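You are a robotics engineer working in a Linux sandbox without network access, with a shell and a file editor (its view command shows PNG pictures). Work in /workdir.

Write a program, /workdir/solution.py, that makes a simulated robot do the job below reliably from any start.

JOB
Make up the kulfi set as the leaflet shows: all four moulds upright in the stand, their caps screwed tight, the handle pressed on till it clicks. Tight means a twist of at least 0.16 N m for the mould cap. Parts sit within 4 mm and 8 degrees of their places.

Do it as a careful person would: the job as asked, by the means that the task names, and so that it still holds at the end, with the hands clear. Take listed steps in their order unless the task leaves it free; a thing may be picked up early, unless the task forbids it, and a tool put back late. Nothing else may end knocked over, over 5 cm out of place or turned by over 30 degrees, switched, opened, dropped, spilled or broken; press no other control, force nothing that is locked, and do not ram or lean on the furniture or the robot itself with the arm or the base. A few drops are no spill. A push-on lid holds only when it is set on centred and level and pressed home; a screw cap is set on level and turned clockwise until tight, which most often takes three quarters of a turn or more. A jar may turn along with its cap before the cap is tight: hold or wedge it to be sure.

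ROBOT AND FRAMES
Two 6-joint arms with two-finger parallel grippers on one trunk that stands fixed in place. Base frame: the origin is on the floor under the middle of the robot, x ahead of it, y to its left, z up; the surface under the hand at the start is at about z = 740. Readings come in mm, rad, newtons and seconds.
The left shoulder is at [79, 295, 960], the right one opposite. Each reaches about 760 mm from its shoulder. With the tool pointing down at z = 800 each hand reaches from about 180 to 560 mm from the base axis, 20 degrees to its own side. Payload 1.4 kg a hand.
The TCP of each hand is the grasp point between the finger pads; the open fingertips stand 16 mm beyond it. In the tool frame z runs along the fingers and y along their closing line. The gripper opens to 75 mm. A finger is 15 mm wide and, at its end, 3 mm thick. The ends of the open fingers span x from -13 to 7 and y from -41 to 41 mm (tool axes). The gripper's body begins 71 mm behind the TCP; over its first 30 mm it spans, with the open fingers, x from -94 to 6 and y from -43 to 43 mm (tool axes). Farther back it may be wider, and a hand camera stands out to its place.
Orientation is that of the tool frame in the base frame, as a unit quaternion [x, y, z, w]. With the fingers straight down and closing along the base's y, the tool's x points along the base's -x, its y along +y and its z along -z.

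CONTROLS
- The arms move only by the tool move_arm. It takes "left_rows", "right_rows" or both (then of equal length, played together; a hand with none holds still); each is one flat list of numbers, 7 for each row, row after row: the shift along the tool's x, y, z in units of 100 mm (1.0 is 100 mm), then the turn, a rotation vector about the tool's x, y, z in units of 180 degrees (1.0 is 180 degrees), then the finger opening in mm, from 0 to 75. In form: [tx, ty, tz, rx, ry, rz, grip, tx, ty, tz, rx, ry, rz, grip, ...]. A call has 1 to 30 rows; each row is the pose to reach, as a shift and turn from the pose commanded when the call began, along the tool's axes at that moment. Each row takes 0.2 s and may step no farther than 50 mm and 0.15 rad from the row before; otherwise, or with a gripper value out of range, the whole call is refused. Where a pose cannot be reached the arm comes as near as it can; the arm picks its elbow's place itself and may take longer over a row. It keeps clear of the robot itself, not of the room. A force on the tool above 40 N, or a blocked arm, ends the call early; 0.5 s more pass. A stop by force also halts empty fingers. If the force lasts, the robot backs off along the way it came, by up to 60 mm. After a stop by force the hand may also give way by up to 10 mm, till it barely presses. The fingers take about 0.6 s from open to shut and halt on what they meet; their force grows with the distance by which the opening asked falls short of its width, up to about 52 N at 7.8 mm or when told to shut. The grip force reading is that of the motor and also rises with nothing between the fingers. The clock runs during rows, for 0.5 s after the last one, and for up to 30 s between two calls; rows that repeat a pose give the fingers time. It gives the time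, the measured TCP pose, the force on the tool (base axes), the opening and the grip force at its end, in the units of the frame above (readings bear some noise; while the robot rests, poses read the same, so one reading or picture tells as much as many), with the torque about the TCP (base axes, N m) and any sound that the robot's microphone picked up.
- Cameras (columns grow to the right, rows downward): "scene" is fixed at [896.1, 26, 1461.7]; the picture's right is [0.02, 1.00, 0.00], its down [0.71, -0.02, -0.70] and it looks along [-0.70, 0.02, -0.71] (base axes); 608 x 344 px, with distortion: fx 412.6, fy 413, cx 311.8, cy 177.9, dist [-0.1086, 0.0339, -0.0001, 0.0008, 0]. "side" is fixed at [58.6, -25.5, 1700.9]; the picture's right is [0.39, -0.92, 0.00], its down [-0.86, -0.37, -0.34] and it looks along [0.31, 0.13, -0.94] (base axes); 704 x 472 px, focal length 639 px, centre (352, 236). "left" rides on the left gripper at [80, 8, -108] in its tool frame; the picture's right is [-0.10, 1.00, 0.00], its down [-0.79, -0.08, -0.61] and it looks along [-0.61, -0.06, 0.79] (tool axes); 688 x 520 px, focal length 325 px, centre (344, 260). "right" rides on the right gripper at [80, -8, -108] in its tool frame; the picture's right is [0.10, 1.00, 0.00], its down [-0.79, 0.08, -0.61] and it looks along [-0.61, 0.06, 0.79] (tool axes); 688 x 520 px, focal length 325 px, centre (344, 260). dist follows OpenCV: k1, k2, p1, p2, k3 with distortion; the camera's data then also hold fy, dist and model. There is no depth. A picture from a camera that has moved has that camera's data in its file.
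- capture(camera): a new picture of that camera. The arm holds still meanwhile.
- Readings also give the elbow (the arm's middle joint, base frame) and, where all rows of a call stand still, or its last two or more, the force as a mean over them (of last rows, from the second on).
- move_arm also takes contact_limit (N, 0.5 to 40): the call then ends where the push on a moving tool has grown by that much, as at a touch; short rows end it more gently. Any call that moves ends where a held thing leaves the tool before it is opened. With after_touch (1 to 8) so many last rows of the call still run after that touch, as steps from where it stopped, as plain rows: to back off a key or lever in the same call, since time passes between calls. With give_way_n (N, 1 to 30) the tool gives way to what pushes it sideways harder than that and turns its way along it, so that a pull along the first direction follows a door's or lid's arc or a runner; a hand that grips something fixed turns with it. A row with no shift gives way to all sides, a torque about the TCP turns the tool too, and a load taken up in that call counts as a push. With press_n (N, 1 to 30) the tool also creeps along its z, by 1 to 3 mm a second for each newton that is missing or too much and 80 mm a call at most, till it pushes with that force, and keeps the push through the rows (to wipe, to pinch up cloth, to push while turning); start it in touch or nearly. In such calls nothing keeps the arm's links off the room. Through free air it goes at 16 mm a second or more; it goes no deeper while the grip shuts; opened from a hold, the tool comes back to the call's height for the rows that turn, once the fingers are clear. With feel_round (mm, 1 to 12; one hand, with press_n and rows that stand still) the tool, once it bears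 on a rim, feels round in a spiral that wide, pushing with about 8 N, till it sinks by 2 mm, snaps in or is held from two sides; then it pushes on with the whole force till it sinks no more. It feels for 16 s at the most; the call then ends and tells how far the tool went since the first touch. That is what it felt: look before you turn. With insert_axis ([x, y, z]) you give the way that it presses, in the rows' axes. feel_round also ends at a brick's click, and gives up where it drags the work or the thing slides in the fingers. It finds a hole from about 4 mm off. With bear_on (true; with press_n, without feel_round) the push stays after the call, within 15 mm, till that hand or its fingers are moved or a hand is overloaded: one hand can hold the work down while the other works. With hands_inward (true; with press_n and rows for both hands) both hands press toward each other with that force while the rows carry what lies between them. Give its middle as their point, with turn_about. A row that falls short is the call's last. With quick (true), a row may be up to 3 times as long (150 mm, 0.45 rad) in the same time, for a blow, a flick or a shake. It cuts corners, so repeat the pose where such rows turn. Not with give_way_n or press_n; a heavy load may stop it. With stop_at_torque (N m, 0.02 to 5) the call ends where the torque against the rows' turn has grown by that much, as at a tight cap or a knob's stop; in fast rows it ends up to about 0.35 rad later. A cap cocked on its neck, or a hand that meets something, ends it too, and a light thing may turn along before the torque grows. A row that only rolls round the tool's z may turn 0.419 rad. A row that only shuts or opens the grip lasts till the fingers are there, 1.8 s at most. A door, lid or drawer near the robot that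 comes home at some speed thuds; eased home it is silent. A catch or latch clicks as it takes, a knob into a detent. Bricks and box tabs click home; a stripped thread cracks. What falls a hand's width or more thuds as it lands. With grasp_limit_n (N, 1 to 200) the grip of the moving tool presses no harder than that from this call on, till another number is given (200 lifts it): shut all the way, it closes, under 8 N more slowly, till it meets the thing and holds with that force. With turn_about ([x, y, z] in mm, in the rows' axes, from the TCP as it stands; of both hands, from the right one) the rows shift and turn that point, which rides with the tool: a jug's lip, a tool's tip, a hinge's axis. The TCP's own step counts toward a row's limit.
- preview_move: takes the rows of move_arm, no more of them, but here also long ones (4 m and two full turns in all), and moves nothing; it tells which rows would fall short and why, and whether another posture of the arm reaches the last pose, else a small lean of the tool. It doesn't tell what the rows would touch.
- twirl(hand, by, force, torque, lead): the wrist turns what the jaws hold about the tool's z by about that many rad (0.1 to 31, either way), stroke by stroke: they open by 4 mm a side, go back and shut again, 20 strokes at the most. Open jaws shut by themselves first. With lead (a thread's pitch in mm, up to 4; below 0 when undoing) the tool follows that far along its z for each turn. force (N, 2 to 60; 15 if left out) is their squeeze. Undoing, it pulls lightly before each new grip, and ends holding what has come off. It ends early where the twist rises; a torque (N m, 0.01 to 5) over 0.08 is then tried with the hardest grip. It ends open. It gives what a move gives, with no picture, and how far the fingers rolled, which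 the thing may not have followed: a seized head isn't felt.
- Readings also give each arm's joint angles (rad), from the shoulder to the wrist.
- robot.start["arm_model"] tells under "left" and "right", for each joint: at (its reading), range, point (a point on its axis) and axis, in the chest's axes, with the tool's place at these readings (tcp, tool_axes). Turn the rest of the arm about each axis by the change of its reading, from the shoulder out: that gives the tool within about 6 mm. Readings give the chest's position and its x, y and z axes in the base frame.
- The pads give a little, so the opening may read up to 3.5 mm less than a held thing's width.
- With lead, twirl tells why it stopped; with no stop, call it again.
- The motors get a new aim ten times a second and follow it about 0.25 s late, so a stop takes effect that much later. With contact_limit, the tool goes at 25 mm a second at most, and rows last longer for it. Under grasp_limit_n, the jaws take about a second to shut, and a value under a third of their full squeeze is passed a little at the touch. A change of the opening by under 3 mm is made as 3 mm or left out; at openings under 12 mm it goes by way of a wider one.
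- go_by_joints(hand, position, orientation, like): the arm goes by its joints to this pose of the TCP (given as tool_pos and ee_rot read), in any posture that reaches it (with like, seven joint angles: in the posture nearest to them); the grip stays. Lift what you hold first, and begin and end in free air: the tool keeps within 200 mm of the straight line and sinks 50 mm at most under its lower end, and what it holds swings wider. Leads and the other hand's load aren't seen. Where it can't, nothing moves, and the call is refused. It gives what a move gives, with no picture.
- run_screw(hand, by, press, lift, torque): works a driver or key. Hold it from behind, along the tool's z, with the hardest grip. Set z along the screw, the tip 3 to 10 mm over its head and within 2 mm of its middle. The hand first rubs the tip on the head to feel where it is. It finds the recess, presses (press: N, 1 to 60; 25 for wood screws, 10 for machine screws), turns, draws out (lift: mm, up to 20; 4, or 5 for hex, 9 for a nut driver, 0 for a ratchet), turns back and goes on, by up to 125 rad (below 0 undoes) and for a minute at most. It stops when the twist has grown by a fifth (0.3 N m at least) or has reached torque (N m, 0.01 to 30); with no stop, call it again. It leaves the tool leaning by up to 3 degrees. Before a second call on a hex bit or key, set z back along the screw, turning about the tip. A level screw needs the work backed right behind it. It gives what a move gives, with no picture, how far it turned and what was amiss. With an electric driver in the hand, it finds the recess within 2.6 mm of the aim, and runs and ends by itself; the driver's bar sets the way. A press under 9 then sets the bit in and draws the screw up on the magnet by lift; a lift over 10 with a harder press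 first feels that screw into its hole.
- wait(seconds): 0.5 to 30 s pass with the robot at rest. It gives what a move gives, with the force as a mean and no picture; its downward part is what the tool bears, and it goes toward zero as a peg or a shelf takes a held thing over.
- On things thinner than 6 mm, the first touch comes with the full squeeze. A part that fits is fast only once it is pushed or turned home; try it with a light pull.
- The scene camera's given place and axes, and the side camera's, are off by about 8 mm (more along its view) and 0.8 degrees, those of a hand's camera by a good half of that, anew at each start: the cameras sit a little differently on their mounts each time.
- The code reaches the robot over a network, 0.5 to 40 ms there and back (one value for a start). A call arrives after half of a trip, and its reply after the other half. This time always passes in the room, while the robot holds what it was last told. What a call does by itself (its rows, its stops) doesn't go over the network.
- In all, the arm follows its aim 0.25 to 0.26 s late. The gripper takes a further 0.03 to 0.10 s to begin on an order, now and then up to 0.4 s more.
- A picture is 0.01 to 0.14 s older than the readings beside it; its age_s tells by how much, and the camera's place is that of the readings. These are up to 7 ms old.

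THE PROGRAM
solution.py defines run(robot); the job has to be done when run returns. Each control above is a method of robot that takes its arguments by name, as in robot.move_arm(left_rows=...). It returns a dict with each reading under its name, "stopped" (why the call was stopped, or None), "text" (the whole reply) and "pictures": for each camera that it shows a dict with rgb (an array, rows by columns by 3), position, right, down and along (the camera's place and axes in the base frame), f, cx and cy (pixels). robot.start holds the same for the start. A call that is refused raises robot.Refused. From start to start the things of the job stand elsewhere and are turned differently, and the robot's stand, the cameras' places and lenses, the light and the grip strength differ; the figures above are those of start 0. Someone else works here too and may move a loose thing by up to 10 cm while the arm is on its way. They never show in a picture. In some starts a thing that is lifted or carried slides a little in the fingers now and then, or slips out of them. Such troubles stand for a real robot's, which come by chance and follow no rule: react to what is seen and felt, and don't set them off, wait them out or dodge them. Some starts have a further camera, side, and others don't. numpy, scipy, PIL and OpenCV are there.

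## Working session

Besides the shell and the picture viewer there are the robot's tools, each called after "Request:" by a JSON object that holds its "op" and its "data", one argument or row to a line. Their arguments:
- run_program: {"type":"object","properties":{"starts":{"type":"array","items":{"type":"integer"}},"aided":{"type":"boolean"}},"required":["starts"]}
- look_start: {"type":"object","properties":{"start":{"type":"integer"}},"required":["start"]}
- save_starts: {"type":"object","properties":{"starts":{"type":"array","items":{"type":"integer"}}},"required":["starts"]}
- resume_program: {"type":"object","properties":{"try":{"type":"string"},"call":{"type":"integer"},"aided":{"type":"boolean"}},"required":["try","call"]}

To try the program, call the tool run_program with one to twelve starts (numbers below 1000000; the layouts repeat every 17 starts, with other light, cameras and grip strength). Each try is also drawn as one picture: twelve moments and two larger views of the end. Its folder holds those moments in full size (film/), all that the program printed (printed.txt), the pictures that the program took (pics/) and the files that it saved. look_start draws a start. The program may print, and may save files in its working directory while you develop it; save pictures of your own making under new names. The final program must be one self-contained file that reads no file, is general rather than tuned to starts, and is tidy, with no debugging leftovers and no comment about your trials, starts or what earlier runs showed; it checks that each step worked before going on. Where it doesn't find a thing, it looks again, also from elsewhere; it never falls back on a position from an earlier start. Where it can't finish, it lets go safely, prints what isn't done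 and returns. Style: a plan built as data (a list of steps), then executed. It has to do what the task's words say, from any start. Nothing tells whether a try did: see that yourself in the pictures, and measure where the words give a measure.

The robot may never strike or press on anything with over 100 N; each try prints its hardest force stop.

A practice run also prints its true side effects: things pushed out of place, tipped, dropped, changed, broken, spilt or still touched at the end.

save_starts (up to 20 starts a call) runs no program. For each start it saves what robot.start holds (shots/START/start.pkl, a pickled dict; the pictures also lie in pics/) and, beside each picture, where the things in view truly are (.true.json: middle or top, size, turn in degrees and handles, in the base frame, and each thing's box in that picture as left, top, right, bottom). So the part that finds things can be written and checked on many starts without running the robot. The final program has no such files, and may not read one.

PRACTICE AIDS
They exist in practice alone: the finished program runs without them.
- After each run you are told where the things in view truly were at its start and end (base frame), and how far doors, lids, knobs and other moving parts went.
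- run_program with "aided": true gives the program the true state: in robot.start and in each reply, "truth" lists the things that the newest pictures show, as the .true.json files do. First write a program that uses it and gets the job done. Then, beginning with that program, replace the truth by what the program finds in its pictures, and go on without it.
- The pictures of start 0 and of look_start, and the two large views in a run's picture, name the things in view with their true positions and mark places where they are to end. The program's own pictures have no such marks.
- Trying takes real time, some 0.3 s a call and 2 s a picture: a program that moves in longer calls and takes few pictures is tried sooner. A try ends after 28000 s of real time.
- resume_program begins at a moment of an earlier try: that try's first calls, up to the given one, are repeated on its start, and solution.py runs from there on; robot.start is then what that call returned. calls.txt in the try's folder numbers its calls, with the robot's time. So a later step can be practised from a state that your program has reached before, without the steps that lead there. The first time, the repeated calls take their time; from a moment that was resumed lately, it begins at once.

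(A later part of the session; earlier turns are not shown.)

```bash
cd /workdir; cat src/60_workplace.py
```

```text
# ---------------------------------------------------------------- getting about and looking

COUNTS = {CAP: 4, HANDLE: 1, MOULD: 4}
PLACES = [(shape, ring) for shape in (MOULD, CAP) for ring in range(4)] + [(HANDLE, None)]
SIGHT_LINES = unit([(0, -0.38, 1), (0, -0.1, 1), (0.55, -0.25, 1), (-0.55, -0.25, 1)])
SURVEYS = [[(-40, 80), (-20, 260), (100, 170)], [(-120, 150), (40, 20), (120, 320), (-90, 360)]]
LEVEL = (8, 8, 1.0, 0.006, 0.006, 0.2)
ANYHOW = (8, 8, 8, 0.25, 0.25, 0.25)
SLIPS = np.array([(0, 0, 0, 0, a, 0) for a in (0.12, -0.12, 0.27, -0.27)]
                 + [(x, 0, z, 0, 0, 0) for x, z in ((6, 0), (-6, 0), (0, 6), (0, -6))])


def good(fit):
    return fit.share > 0.5 and fit.found > 12


class Workplace:
    """Moves the two arms about the table, one at a time, and keeps track of what is on it."""

    def __init__(self, robot):
        self.robot, self.world = robot, None
        reply = dict(robot.start)
        self.arms = [Arm(robot, name, reply) for name in SIDES]
        self.calibrated = self.surveyed = False

    def other(self, arm):
        return self.arms[arm is self.arms[0]]

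    # getting about
    def park(self, *arms):
        for arm in arms or self.arms:
            goal = inverse(arm.side, pose(rz(arm.side * 40 * DEG) @ DOWN, (245, arm.side * 470, 1000)))[0]
            if abs(arm.joints() - goal).max() > 0.1:
                arm.follow(self.world.route(arm, goal, self.other(arm)) if self.world else [goal])

    def travel(self, arm, T, alone=True):
        if alone:
            self.park(self.other(arm))
        q, room = arm.solve(T)
        if room < 0:
            raise Failed(f"the {arm.name} arm cannot reach {T[:3, 3].round()}")
        arm.follow(self.world.route(arm, q, self.other(arm)))

    def viewpoints(self, arm, point, distance, pitches, rolls=(0,), lines=SIGHT_LINES, yaws=(0, -30, 30)):
        """Tool poses, well clear of everything, that put a point into the free half of the hand's picture."""
        out = point - arm_base(arm.side)
        for line, yaw, pitch, roll in itertools.product(lines, yaws, pitches, rolls):
            R = rz(np.arctan2(out[1], out[0]) + yaw * DEG) @ ry(-pitch * DEG) @ DOWN @ rz(roll * DEG)
            T = pose(R, point - R @ apply(arm.mount, line * distance))
            q, room = arm.solve(T, 1)
            if room > 0.2 and T[2, 3] > BOARD_Z + 95 and self.world.clearance(arm, q, OPEN) > 35:
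                yield T

    def view(self, arm, point, distance):
        """Takes a picture of a point from as steeply above as the arm can."""
        for pitch in (-10, 0, 12, 25, 40, -25):
            for T in self.viewpoints(arm, point, distance, [pitch], lines=SIGHT_LINES[:1]):
                self.travel(arm, T)
                return [self.look(arm)]
        return []

    def fit_held(self, pictures, arm):
        """Fits what a hand holds, which may have slid or swung in the fingers."""
        held = arm.held
        fit_from = lambda slip: fit_body(pictures, held.shape, arm.tool() @ twist(slip) @ held.pose,
                                         [4] * 3 + [0.12] * 3, self.world.backdrop(), (14, 8, 4, 3))
        fit = fit_from(np.zeros(6))
        if fit.share < 0.85:
            slipped = max(map(fit_from, SLIPS), key=lambda fit: fit.found)
            fit = slipped if slipped.found > 1.08 * fit.found else fit
        if not good(fit):
            raise Failed(f"the {held.shape.name} is not in the fingers as it should be")
        held.pose = inv(arm.tool()) @ fit.pose

    def look(self, arm):
        """A picture from the hand, in which what the hand holds is measured afresh."""
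        picture = arm.look()
        if arm.held:
            self.fit_held([picture], arm)
            picture.own_parts.append((arm.held.shape, inv(arm.mount) @ arm.held.pose, 0))
        return picture

    def watch(self, worker, yaws=(0, -30, 30)):
        """A picture of the stand from the other hand, which keeps clear of the working one."""
        arm, point = self.other(worker), apply(self.world.stand.pose, (0, 0, RING_TOP))
        views = itertools.chain(*(self.viewpoints(arm, point, distance, (30, 40, 20), lines=SIGHT_LINES[:1], yaws=[yaw])
                                  for yaw in yaws for distance in (320, 380, 440)))
        for goal in (arm.solve(T)[0] for T in views):
            if all(arm.gap_to(worker, q) > 60 for q in between([arm.joints(), goal], 0.15)):
                break
        else:
            raise Failed(f"the {arm.name} arm has no room to watch")
        if abs(arm.joints() - goal).max() > 0.1:
            arm.follow([goal])
        picture, hand = arm.look(), gripper_parts(worker.tool(), worker.opening())
        picture.own_parts = in_view(picture, ([(worker.held.shape, worker.holding(), 0)] if worker.held else []) + hand)
        return picture

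    def pinpoint(self, worker):
        """Measures the held part against the stand itself, in pictures from two sides by the other hand."""
        world = self.world
        pictures = [self.watch(worker, way * np.array([40, 25, 10, -5]) + 10 * worker.side) for way in (1, -1)]
        self.relocate(pictures[-1], world.stand)
        for picture in pictures:
            fit = fit_body([picture], STAND, world.stand.pose, [3] * 3 + [0.015] * 3, world.backdrop(world.stand))
            picture.camera = world.stand.pose @ inv(fit.pose) @ picture.camera
            del picture.own_parts[0]
        self.fit_held(pictures, worker)

    # calibration
    def overview(self):
        """The poses of the board and the stand, from the fixed camera, itself fitted to the robot's bar."""
        picture = Picture(self.robot.capture(camera="scene")["pictures"]["scene"], on_hand=False)
        score, xy, turn = search(picture.from_above(picture.colours[GREEN], BOARD_Z), BOARD, 0.0,
                                 np.arange(-12, 13, 3) * DEG, 1)[0]
        board = fit_body([picture], BOARD, pose(rz(turn), (*xy, BOARD_Z)), (15, 15, 0.1, 1e-4, 1e-4, 0.05),
                         [(TABLE, np.eye(4), 0)], (8, 4, 3)).pose
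        stand = self.find_stand([picture], World(board, board))
        if score < 0.25 or stand is None:
            raise Failed("the kit board and the stand do not show in the scene camera")

        def poses(x):
            both = nudge(board, np.r_[x[6:8], 0, 0, 0, x[8]])
            return both, nudge(both @ inv(board) @ stand, np.r_[x[9:11], 0, 0, 0, x[11]])

        def layout(x):
            bodies = [(BAR, np.eye(4), 1), (TABLE, np.eye(4), 0), *zip((BOARD, STAND), poses(x), (1, 1))]
            return [in_view(picture, bodies, picture.camera @ twist(x[:6]))]

        spread = [6, 6, 10] + [0.012] * 3 + [20, 20, 0.03, 4, 4, 0.02]
        return poses(Fit([picture], layout, spread, (14, 10, 6, 4, 3, 3)).x)

    def calibrate(self):
        """Measures each arm's errors against the stand, which has to stay put meanwhile."""
        self.park()
        self.world = World(*self.overview())
        for arm in self.arms:
            self.calibrate_arm(arm)
        self.park()
        if norm(self.overview()[1][:3, 3] - self.world.stand.pose[:3, 3]) > 4:
            raise Failed("the stand has moved during the calibration")
        self.calibrated = True

    def calibrate_arm(self, arm):
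        arm.forget()
        middle, pictures = self.world.stand.middle(), []
        views = [*self.viewpoints(arm, middle, 220, (-20, 0, 22), (-90, -40, 0, 40, 90)),
                 *self.viewpoints(arm, middle, 300, (-12, 12), (-70, 0, 70)),
                 *self.viewpoints(arm, middle, 240, (42, 58))]
        views = views[::1 + len(views) // 100]
        postures = [arm.solve(T, 1)[0] for T in views]
        doubt = lambda q: np.diag(arm.camera_doubt(q)) @ ([1] * 3 + [200**2] * 3)
        for _ in range(min(14, len(views))):
            rating = [doubt(q) if pictures else T[2, 3] - 200 * strain(arm, T) for q, T in zip(postures, views)]
            index = int(np.argmax(rating))
            postures.pop(index)
            self.travel(arm, views.pop(index))
            if not pictures:
                arm.fit_mount([arm.look()])
            pictures.append(self.sight_stand(arm))
            if len(arm.sightings) == 9:
                arm.fit_mount(pictures[:6])
                return arm.fit_errors()
        raise Failed(f"the {arm.name} camera does not see the stand well enough")

    def sight_stand(self, arm):
        """Measures the camera's pose from its picture of the stand, and refits the arm's errors."""
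        picture = arm.look()
        bodies = [(STAND, self.world.stand.pose, 1)] + self.world.backdrop(self.world.stand)
        root = 3 * np.linalg.cholesky(arm.camera_doubt(arm.joints()))
        layout = lambda x: [in_view(picture, bodies, picture.camera @ twist(root @ x))]
        fit = Fit([picture], layout, np.ones(6), (14, 8, 4, 3))
        if fit.share < 0.75:
            right, down = picture.displacement(layout(np.zeros(6))[0], ORANGE) / picture.focal
            start = np.linalg.solve(root, (0, 0, 0, down, -right, 0))
            fit = max(fit, Fit([picture], layout, np.ones(6), (24, 16, 12, 8, 4, 3), start), key=lambda f: f.found)
        if fit.share > 0.6 and fit.found > 80:
            arm.add_sighting(picture.camera @ twist(root @ fit.x), root @ fit.covariance @ root.T)
            arm.fit_errors()
        return picture

    # finding things
    def find_stand(self, pictures, world):
        """The stand's pose, turned as nearly as may be as it was; None if it does not show."""
        orange = np.max([picture.from_above(picture.colours[ORANGE], BOARD_Z + 15) for picture in pictures], 0)
        orange *= apply(inv(world.board.pose), np.dstack([MAP, MAP[..., 0]]))[..., 0] < BOARD_HALF[0] + 10
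        orange *= world.beyond_board(np.dstack([MAP, MAP[..., 0]])) < 100
        xy = search(orange, STAND, 0.0, [0.0], 1)[0][1]
        best = None
        for turn in np.array([0, 18, -18, 36, -36]) * DEG:
            trial = World(world.board.pose, world.stand.pose)
            trial.fitted = {place: Part(part.shape, part.pose) for place, part in world.fitted.items()}
            trial.move(trial.stand, pose(rz(turn) @ world.stand.pose[:3, :3], (*xy, BOARD_Z)))
            fit = fit_body(pictures, STAND, trial.stand.pose, (15, 15, 0.1, 1e-4, 1e-4, 0.15),
                           trial.backdrop(trial.stand), (14, 8, 5, 3, 3))
            best = max(best or fit, fit, key=lambda f: f.found)
        return best.pose if good(best) else None

    def refit(self, pictures, part, spread, spans=(16, 8, 4, 3)):
        """Corrects a part's pose from pictures. Tells whether it showed where it was thought to be."""
        fit = fit_body(pictures, part.shape, part.pose, spread, self.world.backdrop(part), spans)
        if good(fit):
            self.world.move(part, fit.pose)
        return good(fit)

    def fit_loose(self, pictures, shape, xy, turn, *without):
        """Fits a loose part as lying flat and, at the board's edge or if that fits badly, as propped up."""
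        world, backdrop = self.world, self.world.backdrop(*without)
        point = np.r_[xy, BOARD_Z]
        flat = fit_body(pictures, shape, lying(shape, xy, turn, world.floor(point)), LEVEL, backdrop)
        at_edge = -0.5 * shape.radius < world.beyond_board(point) < shape.radius + 5
        if flat.share > 0.65 and not at_edge:
            return flat
        outward = unit([world.beyond_board(point + step) - world.beyond_board(point) for step in np.eye(3)])
        tipped = nudge(lying(shape, xy, turn), np.r_[-3 * UP, 0.35 * np.cross(UP, outward)], shape.centre)
        propped = max((fit_body(pictures, shape, T, ANYHOW, backdrop, (16, 12, 8, 5, 3, 3)) for T in (flat.pose, tipped)),
                      key=lambda fit: fit.found)
        return propped if propped.found > 1.12 * flat.found else flat

    def relocate(self, picture, part):
        """Corrects the pose of a loose part or the stand from a close picture, or fails if it has gone."""
        if part is self.world.stand:
            self.world.move(part, lying(STAND, part.pose[:2, 3], heading(part.pose)))
            seen = self.refit([picture], part, LEVEL)
        else:
            turn = 0.0 if part.shape is CAP else heading(part.pose, 2)
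            fit = self.fit_loose([picture], part.shape, part.middle()[:2], turn, part)
            seen, part.pose = good(fit), fit.pose
        if not seen:
            raise Failed(f"the {part.shape.name} is not where it was")

    def evidence(self, pictures, shape):
        """A map of where the pictures show this shape's colour that nothing known accounts for."""
        known = [(BAR, np.eye(4), 0)] + [(part.shape, part.pose, 0) for part in self.world.parts()]
        total, weight = 0, 1e-3
        for picture in pictures:
            free = (picture.render(in_view(picture, known), 4) == NOTHING).astype(np.float32)
            free = cv2.resize(cv2.erode(free, np.ones((3, 3), np.uint8)), tuple(picture.size))
            z = BOARD_Z + RESTING[shape][1]
            near = (300 / norm(np.dstack([MAP, np.full(MAP.shape[:2], z)]) - picture.camera[:3, 3], axis=2)) ** 6
            total = total + near * picture.from_above(picture.colours[shape.colour] * free, z)
            weight = weight + near * picture.from_above(free, z)
        cells = np.dstack([MAP, MAP[..., 0]])
        allowed = self.world.beyond_board(cells) < (-4 if shape is MOULD else 120)
        off_leaflet = ramp(apply(inv(self.world.board.pose), cells)[..., 0] - BOARD_HALF[0], 150, 20)
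        return total / weight * allowed * off_leaflet

    def find_loose(self, pictures):
        """Finds the parts that are not on the stand. Tells whether all of them showed."""
        world = self.world
        world.loose = []
        for shape, count in COUNTS.items():
            wanted = count - sum(part.shape is shape for part in world.fitted.values())
            turns = [0.0] if shape is CAP else np.arange(0, 360, 10) * DEG
            places = search(self.evidence(pictures, shape), shape, RESTING[shape][0], turns, wanted + 3) if wanted else []
            for score, xy, turn in places:
                if wanted and score > 0.15:
                    nearest = sorted(pictures, key=lambda picture: norm(picture.camera[:2, 3] - xy))[:4]
                    fit = max((self.fit_loose(nearest, shape, xy, turn + flip)
                               for flip in ((0,) if shape is CAP else (0, np.pi))), key=lambda f: f.found)
                    if good(fit):
                        world.loose.append(Part(shape, fit.pose))
                        wanted -= 1
        return len(world.loose) + len(world.fitted) == len(PLACES)

    def find_fitted(self, pictures):
        """Brings up to date which parts sit on the stand."""
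        world = self.world
        for place in PLACES:
            part = world.fitted.pop(place, None) or Part(place[0], world.seat(*place))
            if (presence(pictures, part.shape, part.pose, world.backdrop()) or 0) > 0.6:
                world.fitted[place] = part

    def survey(self):
        """Looks over the table and finds everything; if something is missing, from more places."""
        world, pictures = self.world, []
        for points in SURVEYS:
            for arm in self.arms:
                arm.grip = OPEN
                for x, y in points:
                    pictures += self.view(arm, apply(world.board.pose, (x, arm.side * y, 0)), 320)
            world.loose = []
            self.refit(pictures, world.board, (10, 10, 0.1, 1e-4, 1e-4, 0.02))
            if not self.refit(pictures, world.stand, LEVEL):
                stand = self.find_stand(pictures, world)
                if stand is None:
                    continue
                world.move(world.stand, stand)
            self.find_fitted(pictures)
            self.surveyed = True
            if self.find_loose(pictures):
                return
        if not self.surveyed:
            raise Failed("the stand is not to be seen")
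```

```bash
cd /workdir; cat src/70_job.py src/90_run.py; cat dev/d3.py
```

```text
# ---------------------------------------------------------------- the steps of the job

EASY = 1.6
# Screwing: the grasps on the mould and on its cap, and the twists (N m) at which the cap bites and is well tight.
HOLDING, TURNING, SCREW_OPENING = grasps(68, 4, -66, -60), grasps(11, 8, 33)[0], 58
BITING, TIGHT, MOST_TURN = 0.14, 0.3, 900 * DEG
FLEX = 0.2
HOOK_TILT, HOOK_PULL, CAP_BORE = 15, 1.4, 20.4

Stance = collections.namedtuple("Stance", "cost holder grasp turns")


def cost_of(hold):
    return hold.cost if hold else np.inf


def rolled(T, a):
    return T @ pose(rz(a), np.zeros(3))


def circling(T, about, radius=0.0, tilt=0.0, turns=2):
    """Poses that wind out from T and in again, shifted level and tilted about a point of the tool."""
    steps = np.linspace(0, 1, 10 * turns + 1)[1:]
    sizes = np.minimum(np.minimum(steps / (0.8 if radius else 0.1), (1 - steps) / 0.2), 1)
    ways = np.c_[np.cos(2 * np.pi * turns * steps), np.sin(2 * np.pi * turns * steps), 0 * steps] * sizes[:, None]
    return [nudge(T, np.r_[radius * way, tilt * np.cross(UP, way)], about) for way in ways]


class Job(Workplace):
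    """The steps. Each one checks its result and raises Failed if that is not as it should be."""

    # taking and leaving
    def take(self, part, plan):
        """Picks up a part with the Hold that plan() gives for it as it lies. Returns the arm that has it."""
        world, grip = self.world, GRIPS[part.shape]
        for _ in range(4):
            hold = plan()
            if not hold:
                raise Failed(f"no way to take the {part.shape.name} as it lies")
            arm, before = hold.arm, part.pose
            arm.grip = grip.opening
            self.travel(arm, backed(hold.pick))
            self.relocate(self.look(arm), part)
            pick = part.pose @ inv(before) @ hold.pick
            change = untwist(inv(hold.pick) @ pick)
            if norm(change[:3]) < 8 and norm(change[3:]) < 0.15 and world.risk(arm, [pick], grip.opening, [part]) < np.inf:
                break
        else:
            raise Failed(f"the {part.shape.name} does not keep still")
        self.come_down(arm, pick)
        self.shut(arm, part.shape)
        arm.held = Part(part.shape, inv(arm.tool()) @ part.pose)
        if part in world.loose:
            world.loose.remove(part)
        return arm

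    def approach(self, arm, goal):
        """Brings the hand before a pose on the stand, which goal() gives by the newest picture."""
        for _ in range(3):
            before = goal()
            self.travel(arm, backed(before))
            self.relocate(self.look(arm), self.world.stand)
            if norm((goal() - before)[:3, 3]) < 8:
                return
        raise Failed("the stand does not keep still")

    def come_down(self, arm, T):
        """Brings the open fingers down round something."""
        arm.settle(backed(T, 22), 2.0)
        if arm.settle(T, 1.2) > 3.5:
            raise Failed("the fingers came down on something")

    def shut(self, arm, shape):
        grip = GRIPS[shape]
        arm.set_grip(0, grip.squeeze)
        if not grip.widths[0] < arm.opening() < grip.widths[1]:
            raise Failed(f"the fingers shut on {arm.opening():.0f} mm, not on the {shape.name}")

    def lift(self, arm, height=50):
        arm.line(backed(arm.tool(), height), mm=20, rest=1)
        self.look(arm)

    def let_go(self, arm, opening):
        """Takes the load off the arm, opens the fingers and draws them back."""
        T = arm.tool()
        arm.trim = np.zeros(6)
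        arm.line(T, rest=1)
        arm.set_grip(opening)
        arm.held = None
        arm.line(backed(T), mm=20)

    def way_round(self, arm, goal, entry=0.0):
        """The best tool pose that puts the held part at a goal, or None."""
        return self.world.best_spin(arm, arm.held.shape, goal, inv(arm.held.pose), entry)[1]

    def put_down(self, arm, spots):
        """Sets the held part down at the first of these poses on the table that suits the way it is held."""
        shape = arm.held.shape
        for spot in spots:
            tool = self.way_round(arm, spot)
            if tool is not None:
                break
        else:
            raise Failed(f"there is nowhere to put the {shape.name} down")
        goal = lambda: aligned(tool, arm.held.pose, spot)
        self.travel(arm, raised(goal(), 35))
        self.look(arm)
        arm.settle(raised(goal(), 12), 1.2)
        arm.line(goal(), force=-1.5 * UP, mm=5, rest=1)
        part = Part(shape, arm.holding())
        if part.middle()[2] > apply(spot, shape.centre)[2] + 5:
            raise Failed(f"something is in the way of the {shape.name}")
        self.let_go(arm, GRIPS[shape].opening)
        self.world.loose.append(part)
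        self.relocate(self.look(arm), part)

    def set_aside(self, part, onward=lambda spot: 0.0, shunned=None):
        """Moves a loose part to a free spot, where its onward way is easy. Tells whether there was one."""
        world, choice = self.world, GRIPS[part.shape].carrying
        if not world.transfer(self.arms, part, part.pose, choice):
            return False
        least, best, spots = np.inf, None, world.spots(part, shunned)[:80]
        for rank, spot in enumerate(spots):
            cost = 0.1 * rank + onward(spot) if 0.1 * rank < least else np.inf
            if cost < least:
                cost += cost_of(world.transfer(self.arms, part, spot, choice))
                least, best = min((least, best), (cost, spot), key=lambda option: option[0])
        if best is not None:
            arm = self.take(part, lambda: world.transfer(self.arms, part, best, choice))
            self.lift(arm)
            self.put_down(arm, [best] + spots)
        return best is not None

    def fetch(self, shape, ring):
        """Picks up a part of this shape in a way that suits its place, first moving things if need be."""
        world = self.world
        for _ in range(4):
            costs = {part: cost_of(world.fitting(self.arms, part, ring)) for part in world.loose if part.shape is shape}
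            if not costs:
                raise Failed(f"no loose {shape.name} is to be seen")
            easiest = min(costs, key=costs.get)
            if costs[easiest] > EASY and any(self.bring_nearer(part, ring) for part in costs):
                continue
            if costs[easiest] < np.inf:
                arm = self.take(easiest, lambda: world.fitting(self.arms, easiest, ring))
                self.lift(arm)
                return arm
            if not self.make_room(list(costs), 130):
                break
        raise Failed(f"no {shape.name} lies so that it can be taken")

    def make_room(self, parts, within):
        """Sets aside the loose part that crowds these parts most. Tells whether there was one."""
        crowding = lambda point: min(norm(point - part.middle()) for part in parts)
        others = sorted((other for other in self.world.loose if other not in parts), key=lambda other: crowding(other.middle()))
        return any(self.set_aside(other, lambda spot: 0.0 if crowding(apply(spot, other.shape.centre)) > within else np.inf)
                   for other in others if crowding(other.middle()) < within)

    def bring_nearer(self, part, ring):
        def onward(spot):
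            cost = cost_of(self.world.fitting(self.arms, part, ring, spot))
            return cost if cost < EASY - 0.3 else np.inf

        return self.set_aside(part, onward)

    # the stand
    def bring_stand(self):
        """Moves the stand, no farther than need be, so that each ring can be worked from above."""
        world, stand = self.world, self.world.stand
        for place in world.work_places(self.arms)[:60:12]:
            if all(self.set_aside(part, shunned=place) for part in world.in_the_way(place)):
                break
        else:
            raise Failed("there is no room for the stand within reach")
        arm = self.take(stand, lambda: world.transfer(self.arms, stand, place, GRIPS[STAND].carrying))
        start = arm.tool()
        end = shift(place[:3, 3] - stand.pose[:3, 3]) @ start
        arm.line(raised(start, 50), force=2.5 * UP, mm=10)
        arm.line(raised(end, 50), force=2.5 * UP, mm=15)
        arm.line(raised(end, 12), force=2.5 * UP, mm=10)
        arm.line(end, force=-1.0 * UP, mm=4, rest=1)
        world.move(stand, arm.holding())
        self.let_go(arm, GRIPS[STAND].opening)
        self.relocate(self.look(arm), stand)

    # fitting parts
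    def bring(self, shape, ring, height):
        """Fetches a part and holds it so high over the entry of its place.

        Returns the arm and a function that gives the tool's pose for any such height, by the newest pictures.
        """
        arm = self.fetch(shape, ring)
        tool = self.way_round(arm, self.world.seat(shape, ring), travel_in(shape))
        if tool is None:
            raise Failed(f"the {shape.name} sits awry in the fingers")
        over = lambda height: aligned(tool, arm.held.pose, raised(self.world.seat(shape, ring, ENTRY), height))
        self.travel(arm, over(height))
        return arm, over

    def sunk(self, arm, ring, force):
        """How far the held part has gone in past the entry of its place, while it is pushed with this force."""
        return self.world.seat(arm.held.shape, ring, ENTRY)[2, 3] - arm.holding()[2, 3] - FLEX * force

    def feel_in(self, arm, T, ring, depth, searches):
        """Pushes the held part down from T, and circles (force, radius, tilt) till it has gone in so deep."""
        for force, radius, tilt in searches:
            poses = circling(T, arm.held.pose[:3, 3], radius, tilt * DEG) if radius or tilt else []
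            arm.line(T, *[U for U in poses if arm.solve(U)[1] > 0.05], force=-force * UP, mm=6, rest=1)
            if self.sunk(arm, ring, force) > depth:
                return
        raise Failed(f"the {arm.held.shape.name} does not go in")

    def confirm(self, picture, shape, ring):
        """Checks that a part that was just let go stands in its place."""
        world = self.world
        part = Part(shape, world.seat(shape, ring))
        if (presence([picture], shape, part.pose, world.backdrop()) or 0) < 0.6:
            raise Failed(f"the {shape.name} is not in its place")
        world.fitted[shape, ring] = part

    def seat_mould(self):
        """Puts a mould into the empty ring that lies farthest from the left arm."""
        world, depth = self.world, ENTRY[MOULD] - HOME[MOULD]
        ring = max((ring for ring in range(4) if (MOULD, ring) not in world.fitted),
                   key=lambda ring: norm(world.seat(MOULD, ring)[:3, 3] - arm_base(1)))
        arm, over = self.bring(MOULD, ring, HOVER)
        self.look(arm)
        self.relocate(self.watch(arm), world.stand)
        for height in (8, -24):
            if arm.settle(over(height), 1.5) > 6:
                raise Failed("the mould does not enter its ring")
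        self.feel_in(arm, over(-depth), ring, depth - 2.5, [(2, 0, 0), (3, 3, 0), (4, 6, 0)])
        self.let_go(arm, 56)
        self.confirm(self.watch(arm), MOULD, ring)

    def hook_on(self, arm, T, out):
        """Gets a cap, level on the rim at tool pose T, over the neck, which has more play than the cap has room.

        The cap is tilted, its low edge draws the neck to the end of its play, and about that edge it is levelled.
        """
        at = lambda along, up, tilt: nudge(T, np.r_[along * out + up * UP, tilt * DEG * np.cross(UP, out)],
                                           arm.held.pose[:3, 3])
        arm.settle(at(4.5, 5, HOOK_TILT), 1.2)
        arm.line(at(4.5, -0.5, HOOK_TILT), at(-3, 0, HOOK_TILT), mm=3)
        arm.line(*[at(-3, CAP_BORE * np.sin(tilt * DEG) - 5, tilt) for tilt in (HOOK_TILT, HOOK_TILT, 10, 5, 0, -3)],
                 force=-HOOK_PULL * out, mm=4, rad=0.045)
        arm.line(at(-3, -7, -2), at(0, -8, 0), force=-5 * UP, mm=4, rad=0.03, rest=1)

    def set_cap(self, ring):
        world = self.world
        arm, over = self.bring(CAP, ring, 45)
        mould, seat = world.fitted[MOULD, ring], world.seat(CAP, ring)[:3, 3]
        across = unit(np.cross(UP, seat - arm_base(arm.side)))
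        for out in (across, -across, across):
            picture = self.look(arm)
            self.relocate(picture, world.stand)
            mould.pose = world.seat(MOULD, ring)
            self.refit([picture], mould, (1.5, 1.5, 0.5, 0.03, 0.03, 1e-3), (8, 5, 3, 3))
            lean = apply(mould.pose, (0, 0, MOULD_LENGTH)) - world.seat(CAP, ring)[:3, 3]
            self.hook_on(arm, shift(*lean[:2], 0) @ over(0), out)
            if self.sunk(arm, ring, 5) > 4.5:
                break
            arm.line(over(5), over(45), mm=10, rest=1)
        else:
            raise Failed("the cap does not go over the neck")
        self.let_go(arm, 60)
        self.confirm(self.look(arm), CAP, ring)

    # screwing
    def screw_stance(self, ring):
        """The best Stance for screwing a cap, with the hands leaning in from opposite sides; None if there is none."""
        world, stances = self.world, []
        own = [world.fitted[MOULD, ring], world.fitted[CAP, ring]]
        for holder, grasp, spin in itertools.product(self.arms, HOLDING, np.arange(0, 360, 7.5) * DEG):
            hold, turner = rolled(world.seat(MOULD, ring), spin) @ grasp, self.other(holder)
            cost = world.risk(holder, [hold, backed(hold, 15), backed(hold)], SCREW_OPENING, own)
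            if cost == np.inf:
                continue

            def free(turn):
                q, room = turner.solve(rolled(world.seat(CAP, ring), turn) @ TURNING, 1)
                return (room > 0.12 and turner.gap_to(holder, q, holder.solve(hold, 1)[0]) > 11
                        and world.clearance(turner, q, SCREW_OPENING, without=own) > 6)

            for possible, turns in itertools.groupby(spin + np.arange(32, -33, -8) * DEG, free):
                turns = list(turns)
                if possible and len(turns) > 3:
                    stances.append(Stance(cost + 8 / len(turns), holder, rolled(np.eye(4), spin) @ grasp, turns))
        return min(stances, key=lambda stance: stance.cost, default=None)

    def stroke(self, turner, poses):
        """Turns the gripped cap on through these poses, in small steps once it bites. Tells whether it got tight."""
        twist_felt = 0.0
        for index, T in enumerate(poses[1:], 1):
            if twist_felt > BITING or index % 2 == 0 or index == len(poses) - 1:
                turner.line(T, rad=0.1)
                twist_felt = (turner.reading("wrist_torque")[2] - self.other(turner).reading("wrist_torque")[2]) / 2
                if twist_felt > TIGHT:
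                    return True
        return False

    def tighten_cap(self, ring):
        """One hand holds the mould; the other turns the cap clockwise, stroke by stroke, till it is tight."""
        world = self.world
        for arm in self.arms:
            arm.grip = SCREW_OPENING
        stance = self.screw_stance(ring)
        while not stance and self.make_room([world.fitted[CAP, ring]], 260):
            stance = self.screw_stance(ring)
        if not stance:
            raise Failed("the hands have no room round the mould")
        holder, turner = stance.holder, self.other(stance.holder)
        hold = lambda: world.seat(MOULD, ring) @ stance.grasp
        self.approach(holder, hold)
        self.come_down(holder, hold())
        self.shut(holder, MOULD)
        poses = [rolled(raised(world.seat(CAP, ring), 2), turn) @ TURNING for turn in stance.turns]
        middle = poses[len(poses) // 2]
        self.travel(turner, backed(middle, 60), alone=False)
        self.come_down(turner, middle)
        for _ in range(int(MOST_TURN / (stance.turns[0] - stance.turns[-1]))):
            turner.line(middle, poses[0], rest=1)
            self.shut(turner, CAP)
            tight = self.stroke(turner, poses)
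            turner.set_grip(SCREW_OPENING)
            if tight:
                break
        else:
            raise Failed("the cap does not get tight")
        turner.line(middle, backed(middle, 60), mm=20)
        self.let_go(holder, SCREW_OPENING)
        self.relocate(self.look(holder), world.stand)
        world.fitted[CAP, ring].home = True

    # the handle
    def set_handle(self):
        world = self.world
        arm, over = self.bring(HANDLE, None, HOVER)
        self.look(arm)
        self.relocate(self.watch(arm), world.stand)
        arm.settle(over(6), 0.6, tries=4)
        self.feel_in(arm, over(-2), None, 3, [(3, 0, 0), (2, 3, 0), (3, 6, 0)])
        for force in (10, 18, 26, 32):
            arm.line(arm.tool(), force=-force * UP, mm=5, rest=1)
            self.sunk(arm, None, force)
            if "click" in arm.reply["text"]:
                break
        arm.line(over(-9), mm=10)
        self.let_go(arm, 46)
        self.confirm(self.watch(arm), HANDLE, None)
        world.fitted[HANDLE, None].home = True

    # after a mishap
    def recover(self):
        """Gets both hands empty and clear. What a hand still holds is laid on the board."""
        for arm in self.arms:
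            if arm.held and arm.held.shape is not STAND and arm.opening() > GRIPS[arm.held.shape].widths[0]:
                arm.line(raised(arm.tool(), 55), mm=15)
                self.put_down(arm, self.world.spots(Part(arm.held.shape, arm.holding())))
            elif arm.tool()[2, 3] < BOARD_Z + 170:
                self.let_go(arm, min(max(arm.opening() + 12, 30), OPEN) if arm.grip == 0 else arm.grip)
            arm.held = None
        self.surveyed = False
# ---------------------------------------------------------------- the plan

MOST_FAILURES = 14

Step = collections.namedtuple("Step", "title action arguments done")


def has(job, place):
    return bool(job.world) and place in job.world.fitted


def is_home(job, place):
    return has(job, place) and job.world.fitted[place].home


def moulds_in(job):
    return sum(has(job, (MOULD, ring)) for ring in range(4))


def stand_in_reach(job):
    return bool(job.world) and (moulds_in(job) > 0 or spare_reach(job.arms, job.world.stand.pose) > 0)


PLAN = [
    Step("calibrate the arms", Job.calibrate, (), lambda job: job.calibrated),
    Step("find the parts", Job.survey, (), lambda job: job.surveyed),
    Step("bring the stand within reach", Job.bring_stand, (), stand_in_reach),
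    *[Step(f"stand mould {n} upright", Job.seat_mould, (), lambda job, n=n: moulds_in(job) >= n) for n in (1, 2, 3, 4)],
    *[Step(f"set cap {n + 1} on", Job.set_cap, (n,), lambda job, n=n: has(job, (CAP, n))) for n in range(4)],
    *[Step(f"screw cap {n + 1} tight", Job.tighten_cap, (n,), lambda job, n=n: is_home(job, (CAP, n))) for n in range(4)],
    Step("set the handle on", Job.set_handle, (), lambda job: has(job, (HANDLE, None))),
]


def run(robot):
    """Does the first step that is not done, again and again. A step that fails is cleared up and tried anew."""
    job, failures = Job(robot), 0
    while failures < MOST_FAILURES:
        step = next((step for step in PLAN if not step.done(job)), None)
        if step is None:
            break
        try:
            step.action(job, *step.arguments)
        except (Failed, robot.Refused) as trouble:
            print(f"Could not {step.title}: {trouble}.")
            failures += 1
            job.recover()
    job.park()
    left = [step.title for step in PLAN if not step.done(job)]
    print("Not done: " + "; ".join(left) + "." if left else "The kulfi set is made up.")
def run(robot):
    robot=Tap(robot); instrument(); job=_Job(robot); JOB.append(job); load_state(job,zlib.decompress(base64.b64decode(STATE))); w=job.world
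    try:
        arm,over=job.bring(HANDLE,None,60)
        def st(tag,pic=True):
            if pic: robot.capture(camera='scene')
            H=arm.holding(); rel=inv(w.seat(HANDLE,None,ENTRY))@H
            print(N(job),tag,'end rel',rel[:3,3],np.degrees(rel[:2,2]),versus(robot,HANDLE,H),versus(robot,STAND,w.stand.pose),arm.reading('ft_force'))
        arm.settle(over(60)); st('before',False); job.pinpoint(arm); st('pin',False)
        arm.settle(over(60),.5); job.pinpoint(arm); st('pin2',False)
        arm.settle(over(7),.5,4); st('hover')
        arm.line(over(-2),force=-1.5*UP,mm=3,rest=1); st('touch')
        for k in range(3):
            aim=arm.aim_for(over(-2),-2*UP); arm.play([aim,*(aim+TREMOR),aim],mm=12,rest=1); st('tremor')
    except Exception: traceback.print_exc()
    pickle.dump(robot.log,open('log.pkl','wb'))
```

```bash
cd /workdir; cat dev/d_common.py dev/d2.py dev/dry.py dev/feas.py dev/env.py; ls runs/031_start0 runs/031_start0/film; tail -30 runs/031_start0/printed.txt; tail -15 runs/031_start0/calls.txt
```

```text
# ---- dev only
import pickle, time, traceback
np.set_printoptions(suppress=True, precision=1, linewidth=200)
class Tap:
    """records all calls"""
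    def __init__(s, robot): s._r=robot; s.start=robot.start; s.Refused=robot.Refused; s.log=[]; s.truth={}; s.note(robot.start); s.t0=time.time(); s.busy=0
    def note(s, r):
        for n in {o['name'] for o in r.get('truth') or []}: s.truth[n]=[o for o in r['truth'] if o['name']==n]
    def __getattr__(s, name):
        def f(**k):
            t=time.time(); r=getattr(s._r,name)(**k); s.busy+=time.time()-t; s.log.append((name,k,r)); s.note(r)
            if name!='capture':
                ex=[l for l in extra(r) if not l.startswith('stops so far')]
                if ex: print('    >>',len(s.log),*ex)
            return r
        return f
def extra(r):
    return [l for l in r['text'].split('\n') if not l.startswith(('left_','right_','t:','chest','left joints','right joints'))]
def show(a,tag=''):
    T=a.tool(); r=a.reply; h=a.name; e=a.read_pose()[:3,3]-a.command[:3,3]
    print(f'#{len(a.robot.log)}',tag,h,'t',r['t'],T[:3,3],'z',np.degrees(T[:2,2]),'lag',e,'F',r[h+'_ft_force'],'M',r[h+'_wrist_torque'],'g',r[h+'_grip_width'],r[h+'_grasp_force'])
TRUE_NAME={'stand':'kulfi stand','mould':'kulfi mould','cap':'mould cap','handle':'stand handle','kit board':'green kit board'}
def versus(robot,shape,T):
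    c=apply(T,shape.centre); L=robot.truth.get(TRUE_NAME[shape.name]); txt=f'{shape.name} {c} tilt {np.degrees(angle(T[:3,2],UP)):.1f} dir {np.degrees(np.arctan2(T[1,2],T[0,2])):.0f}'
    if not L: return txt
    o=min(L,key=lambda o:norm(np.array(o['centre'])-c)); return txt+f" | true {o['centre']} tilt {o['tilt']} off {c-o['centre']}"
def P(x,y,z,yaw=0,pitch=0,roll=0): return pose(rz(yaw*DEG)@ry(-pitch*DEG)@DOWN@rz(roll*DEG),[x,y,z])
# ---- dev only: logging, state saving, resuming
import base64, io, zlib
SHAPES={s.name:s for s in (BOARD,STAND,MOULD,CAP,HANDLE)}
class Pk(pickle.Pickler):
    def persistent_id(s,o):
        if isinstance(o,Shape): return o.name
        if isinstance(o,Tap): return 'robot'
        if o is World or o is Part: return o.__name__
def dump_state(job):
    b=io.BytesIO(); arms=[{k:v for k,v in a.__dict__.items() if k not in('reply','sightings')} for a in job.arms]
    Pk(b).dump(({k:v for k,v in job.__dict__.items() if k not in ('arms','robot')},arms)); return b.getvalue()
def load_state(job,data):
    class U(pickle.Unpickler):
        def persistent_load(s,i): return job.robot if i=='robot' else SHAPES.get(i) or globals()[i]
        def find_class(s,m,n): return globals()[n] if n in ('Part','World') else super().find_class(m,n)
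    d,arms=U(io.BytesIO(data)).load(); job.__dict__.update(d)
    for a,x in zip(job.arms,arms): a.__dict__.update(x)
JOB=[]; STATE=None; BASE=0; UNTIL=None; STOP_ON_FAIL=False; VERBOSE=True
def wrap(cls,name,after):
    old=getattr(cls,name)
    def f(s,*a,**k):
        r=old(s,*a,**k); after(s,r,*a,**k); return r
    setattr(cls,name,f)
def N(s): return '#%d'%(BASE+len(s.robot.log))
def instrument():
    wrap(Arm,'settle',lambda s,r,T,*a,**k: print('    ',N(s),'settle %.1f'%r,T[:3,3],'trim',s.trim*1e3) if VERBOSE or r>(a[0] if a else .7)*1.5 else None)
    wrap(Job,'shut',lambda s,r,arm,shape: print('    ',N(s),'shut',shape.name,arm.name,arm.opening(),arm.tool()[:3,3],'z',arm.tool()[:3,2]*90))
    def lk(s,r,arm):
        if arm.held and VERBOSE: print('    ',N(s),'held',versus(s.robot,arm.held.shape,arm.holding()),'in tool',apply(arm.held.pose,arm.held.shape.centre),np.degrees(arm.held.pose[:3,2]))
    wrap(Workplace,'look',lk)
    wrap(Workplace,'relocate',lambda s,r,p,part: print('    ',N(s),'seen',versus(s.robot,part.shape,part.pose)) if VERBOSE else None)
    wrap(Job,'sunk',lambda s,r,arm,ring,force: print('    ',N(s),'sunk %.1f'%r,force,'F',arm.reading('ft_force'),'tilt %.1f'%np.degrees(angle(arm.holding()[:3,2],UP))))
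    wrap(Job,'stroke',lambda s,r,t,*a: print('    ',N(s),'stroke',r,t.reading('wrist_torque')[2],s.other(t).reading('wrist_torque')[2]) if VERBOSE or r else None)
    wrap(Arm,'settle',lambda s,r,*a,**k: open(f'state_{N(s)[1:]}.pkl','wb').write(dump_state(JOB[0])))
    def sv(s,r):
        print('    ',N(s),'fitted',[(k[0].name,k[1]) for k in s.world.fitted])
        for p in [s.world.stand]+s.world.loose: print('       ',versus(s.robot,p.shape,p.pose))
    wrap(Workplace,'survey',sv)
_presence=presence
def presence(*a):
    v=_presence(*a)
    if VERBOSE: print("       presence",a[1].name,v)
    return v
_run=run; _Job=Job
class Stop(BaseException): pass
def run(robot):
    global Job,PLAN
    robot=Tap(robot); instrument(); job=_Job(robot); JOB.append(job)
    if STATE: load_state(job,zlib.decompress(base64.b64decode(STATE)))
    def logged(step):
        def action(job,*a):
            n=BASE+len(robot.log); open(f'state_{n}.pkl','wb').write(dump_state(job))
            print(f'#{n} == {step.title}  (real {time.time()-robot.t0:.0f}, busy {robot.busy:.0f}, t {robot.log[-1][2].get("t") if robot.log else 0})')
            if UNTIL and step.title.startswith(UNTIL): raise Stop()
            try: return getattr(job,step.action.__name__)(*a)
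            except Failed:
                print(N(job),'FAILED at',[f.name for f in traceback.extract_tb(__import__('sys').exc_info()[2])][1:])
                if STOP_ON_FAIL: traceback.print_exc(limit=0); raise Stop()
                raise
        return step._replace(action=action)
    PLAN=[logged(s) for s in PLAN]; Job=lambda r: job
    try: _run(robot)
    except Stop: pass
    except Exception: traceback.print_exc()
    print('end real',round(time.time()-robot.t0),'calls',len(robot.log))
    pickle.dump(robot.log,open('log.pkl','wb'))
# offline planning with true positions
exec(open('/workdir/dev/env.py').read())
def world_of(k,off=(0,0)):
    T=truth(k); o=np.r_[off,0]
    w=World(shift(np.r_[named(T,'board')[0]['centre'][:2],752]+o),shift(np.r_[named(T,'kulfi stand')[0]['centre'][:2],752]+o))
    for t in T:
        c=np.array(t['centre'])+o
        if t['name']=='kulfi mould': w.loose.append(Part(MOULD,lying(MOULD,c[:2],0)))
        if t['name']=='mould cap':
            P=lying(CAP,c[:2],0,c[2]-8); p=np.r_[c[:2],752]; out=unit([w.beyond_board(p+s)-w.beyond_board(p) for s in np.eye(3)])
            w.loose.append(Part(CAP,nudge(P,np.r_[0,0,0,t['tilt']*DEG*np.cross(UP,out)],CAP.centre)))
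    return w,named(T,'handle')[0]
class Dry(Job):
    def take(s,part,plan):
        h=plan(); assert h; print(' ',part.shape.name,part.middle()[:2].round().astype(int),h.arm.name[0],round(angle(-h.pick[:3,2],part.pose[:3,2])/DEG),'%.1f'%h.cost,end='')
        if part in s.world.loose: s.world.loose.remove(part)
        s.part=part; return h.arm
    def lift(s,a): pass
    def put_down(s,arm,spots): spot=spots[0]; s.world.loose.append(Part(s.part.shape,spot)); print(' ->',apply(spot,s.part.shape.centre)[:2].round().astype(int),end='')
if __name__=='__main__':
  for k in map(int,sys.argv[1:]):
    class R: start=start(k)
    j=Dry(R); w,h=world_of(k); j.world=w; t=time.time()
    p=Picture(R.start['pictures']['scene'],False); b=w.board.pose
    ev=p.from_above(p.colours[ORANGE],763)*(norm(MAP-h['centre'][:2],axis=2)<75); sc,xy,turn=search(ev,HANDLE,RESTING[HANDLE][0],np.arange(0,360,10)*DEG,1)[0]
    w.loose.append(Part(HANDLE,lying(HANDLE,h['centre'][:2],turn,h['centre'][2]-11.5)))
    print(k,'board',b[:2,3],'spare',spare_reach(j.arms,w.stand.pose).round(),'handle',h['centre'],round(turn/DEG),len(w.loose))
    try:
        if spare_reach(j.arms,w.stand.pose)<=0:
            pl=w.work_places(j.arms)[0]; way=w.in_the_way(pl); print('   stand to',pl[:2,3],norm(pl[:2,3]-w.stand.pose[:2,3]).round(),spare_reach(j.arms,pl).round(),[p.shape.name for p in way])
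            for p in way: print(j.set_aside(p,shunned=pl))
            hh=w.transfer(j.arms,w.stand,pl,GRIPS[STAND].carrying); print('   carry',hh and (hh.arm.name,round(hh.cost,2))); w.move(w.stand,pl)
        for ring in sorted(range(4),key=lambda r:-norm(w.seat(MOULD,r)[:3,3]-arm_base(1))): j.fetch(MOULD,ring); w.fitted[MOULD,ring]=Part(MOULD,w.seat(MOULD,ring)); print(end=';')
        for ring in range(4): j.fetch(CAP,ring); w.fitted[CAP,ring]=Part(CAP,w.seat(CAP,ring)); print(' screw',j.screw_stance(ring)[0].name[0],end=';')
        j.fetch(HANDLE,None); print(end=';')
    except Failed as e: print('  FAILED',e,[(p.shape.name,p.middle()) for p in w.loose])
    print('   time',round(time.time()-t))
exec(open('/workdir/dev/env.py').read())
class R: start=start(0); Refused=Exception
j=Job(R)
for a in j.arms: a.grip=58
def world(xy,turn=0,board=None):
    w=World(pose(np.eye(3),(*(board or (xy[0]+30,xy[1])),BOARD_Z)),pose(rz(turn*DEG),(*xy,BOARD_Z)))
    for sh in (MOULD,CAP):
        for r in range(4): w.fitted[sh,r]=Part(sh,w.seat(sh,r))
    return w
turn=float(sys.argv[1]); t=time.time()
for y in (0,30,55,105)[:int(sys.argv[2])]:
    for x in (330,350,370,390,415,440,465):
        j.world=world((x,y),turn); out=[]
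        for ring in range(4):
            s=j.screw_stance(ring); out.append('   --    ' if not s else f'{s.holder.name[0]} {len(s.turns)} {s.cost:4.1f} ')
        cs=[min(j.world.best_spin(a,CAP,j.world.seat(CAP,r),GRIPS[CAP].fitting[0],27,[j.world.fitted[CAP,r],j.world.fitted[MOULD,r]])[0] for a in j.arms) for r in range(4)]
        print(x,y,'|'.join(out),'caps',np.array(cs),'spare',round(spare_reach(j.arms,j.world.stand.pose)),round(time.time()-t))
import pickle,sys,time,json,glob,os
for f in sorted(glob.glob('/workdir/src/[0-9]*.py')): exec(compile(open(f).read(),f,'exec'))
np.set_printoptions(suppress=True, precision=1, linewidth=200)
def start(s): return pickle.load(open(f'/workdir/shots/{s}/start.pkl','rb'))
def truth(s):
    out={}
    for f in glob.glob(f'/workdir/shots/{s}/pics/*.true.json'):
        for o in json.load(open(f))['things']: out[(o['name'],tuple(o['centre']))]=o
    return list(out.values())
def named(L,n): return [o for o in L if n in o['name']]
runs/031_start0:
calls.txt
film
film.png
log.pkl
pics
printed.txt
solution.py
state_617.pkl
state_618.pkl
state_625.pkl
state_630.pkl
state_638.pkl

runs/031_start0/film:
00_1054s.png
01_1110s.png
02_1110s.png
03_1134s.png
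04_1137s.png
05_1137s.png
06_1140s.png
07_1140s.png
08_1143s.png
09_1146s.png
10_1146s.png
11_1146s.png
     #615 seen handle [ 267.  -199.1  763.4] tilt 87.3 dir 93 | true [267.0, -197.0, 764.0] tilt 87 off [-0.  -2.1 -0.6]
     #617 settle 1.1 [ 265.  -155.5  792.2] trim [-3.7 -7.1  5.1 -0.4  1.7 -2. ]
     #618 settle 0.7 [ 265.3 -161.3  770.9] trim [-3.7 -7.1  5.1 -0.4  1.7 -2. ]
     #619 shut handle right 25.4 [ 269.3 -160.1  771. ] z [  2.8 -23.7 -86.8]
     #621 held handle [ 267.2 -187.4  809.4] tilt 89.3 dir 90 | true [268.0, -186.0, 809.0] tilt 87 off [-0.8 -1.4  0.4] in tool [34.7  1.8 17.6] [-54.9  -2.7 -16.1]
     #625 settle 0.5 [363.6   4.6 953.3] trim [ -7.7 -10.4  -0.1   6.2  -8.4  -3.1]
#625 before end rel [-0.1  0.4 60.4] [-0.1 -0.1] handle [364.9  11.9 915.4] tilt 0.2 dir -17 | true [365.0, 10.0, 915.0] tilt 2 off [-0.1  1.9  0.4] stand [364.5  11.5 780.2] tilt 0.3 dir 8 | true [367.0, 9.0, 779.0] tilt 0 off [-2.5  2.5  1.2] [-0.9  0.1 -0.5]
     #629 seen stand [367.1  10.3 780.1] tilt 0.0 dir -61 | true [367.0, 9.0, 779.0] tilt 0 off [0.1 1.3 1.1]
#629 pin end rel [ 0.7  1.7 59.8] [-1.6 -1.2] handle [366.5  10.9 914.7] tilt 2.0 dir -136 | true [365.0, 10.0, 915.0] tilt 3 off [ 1.5  0.9 -0.3] stand [367.1  10.3 780.1] tilt 0.0 dir -61 | true [367.0, 9.0, 779.0] tilt 0 off [0.1 1.3 1.1] [-0.4  0.2 -0.7]
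     #630 settle 0.5 [365.4   5.2 954.1] trim [ -7.7 -10.4  -0.1   6.2  -8.4  -3.1]
     #634 seen stand [367.5  10.5 780.2] tilt 0.0 dir -133 | true [367.0, 9.0, 779.0] tilt 0 off [0.5 1.5 1.2]
#634 pin2 end rel [ 1.4 -0.6 60.1] [-0.3 -0. ] handle [368.6   9.9 915.1] tilt 0.4 dir -169 | true [367.0, 8.0, 915.0] tilt 1 off [1.6 1.9 0.1] stand [367.5  10.5 780.2] tilt 0.0 dir -133 | true [367.0, 9.0, 779.0] tilt 0 off [0.5 1.5 1.2] [-0.4  0.5 -0.7]
     #638 settle 1.8 [364.8   6.  901.3] trim [-5.6 -9.3 -0.2  7.7 -7.9 -3.7]
#639 hover end rel [0.5 0.6 8.8] [-0.2 -0.2] handle [367.8  10.9 863.8] tilt 0.3 dir -135 | true [367.0, 9.0, 864.0] tilt 1 off [ 0.8  1.9 -0.2] stand [367.5  10.5 780.2] tilt 0.0 dir -133 | true [367.0, 9.0, 779.0] tilt 0 off [0.5 1.5 1.2] [-1.   0.4  0.1]
#641 touch end rel [-2.7 -0.3 -1.6] [0.7 0.2] handle [365.5  10.2 853.4] tilt 0.7 dir 20 | true [365.0, 8.0, 854.0] tilt 0 off [ 0.5  2.2 -0.6] stand [367.5  10.5 780.2] tilt 0.0 dir -133 | true [367.0, 9.0, 779.0] tilt 0 off [0.5 1.5 1.2] [-0.9 -1.8  2.7]
#643 tremor end rel [-1.7 -1.5 -6.5] [0.6 0.7] handle [366.5   9.4 848.5] tilt 0.9 dir 54 | true [365.0, 9.0, 849.0] tilt 1 off [ 1.5  0.4 -0.5] stand [367.5  10.5 780.2] tilt 0.0 dir -133 | true [366.0, 8.0, 779.0] tilt 0 off [1.5 2.5 1.2] [0.7 0.  1. ]
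#645 tremor end rel [-1.8 -2.3 -7.4] [0.7 0.8] handle [366.5   8.8 847.6] tilt 1.1 dir 57 | true [365.0, 8.0, 848.0] tilt 1 off [ 1.5  0.8 -0.4] stand [367.5  10.5 780.2] tilt 0.0 dir -133 | true [366.0, 8.0, 779.0] tilt 0 off [1.5 2.5 1.2] [ 0.1  1.5 -0.5]
#647 tremor end rel [-2.5 -3.1 -8.3] [0.9 0.9] handle [366.    8.  846.7] tilt 1.3 dir 51 | true [365.0, 8.0, 847.0] tilt 1 off [ 1.   0.  -0.3] stand [367.5  10.5 780.2] tilt 0.0 dir -133 | true [365.0, 7.0, 779.0] tilt 0 off [2.5 3.5 1.2] [ 2.1  3.8 -3.6]
633 1120.8 s move_arm
634 1120.9 s capture
635 1125.0 s move_arm
636 1128.2 s move_arm
637 1131.3 s move_arm
638 1134.4 s move_arm
639 1134.4 s capture
640 1136.6 s move_arm
641 1136.6 s capture
642 1139.7 s move_arm
643 1139.7 s capture
644 1142.9 s move_arm
645 1142.9 s capture
646 1146.0 s move_arm
647 1146.1 s capture
```

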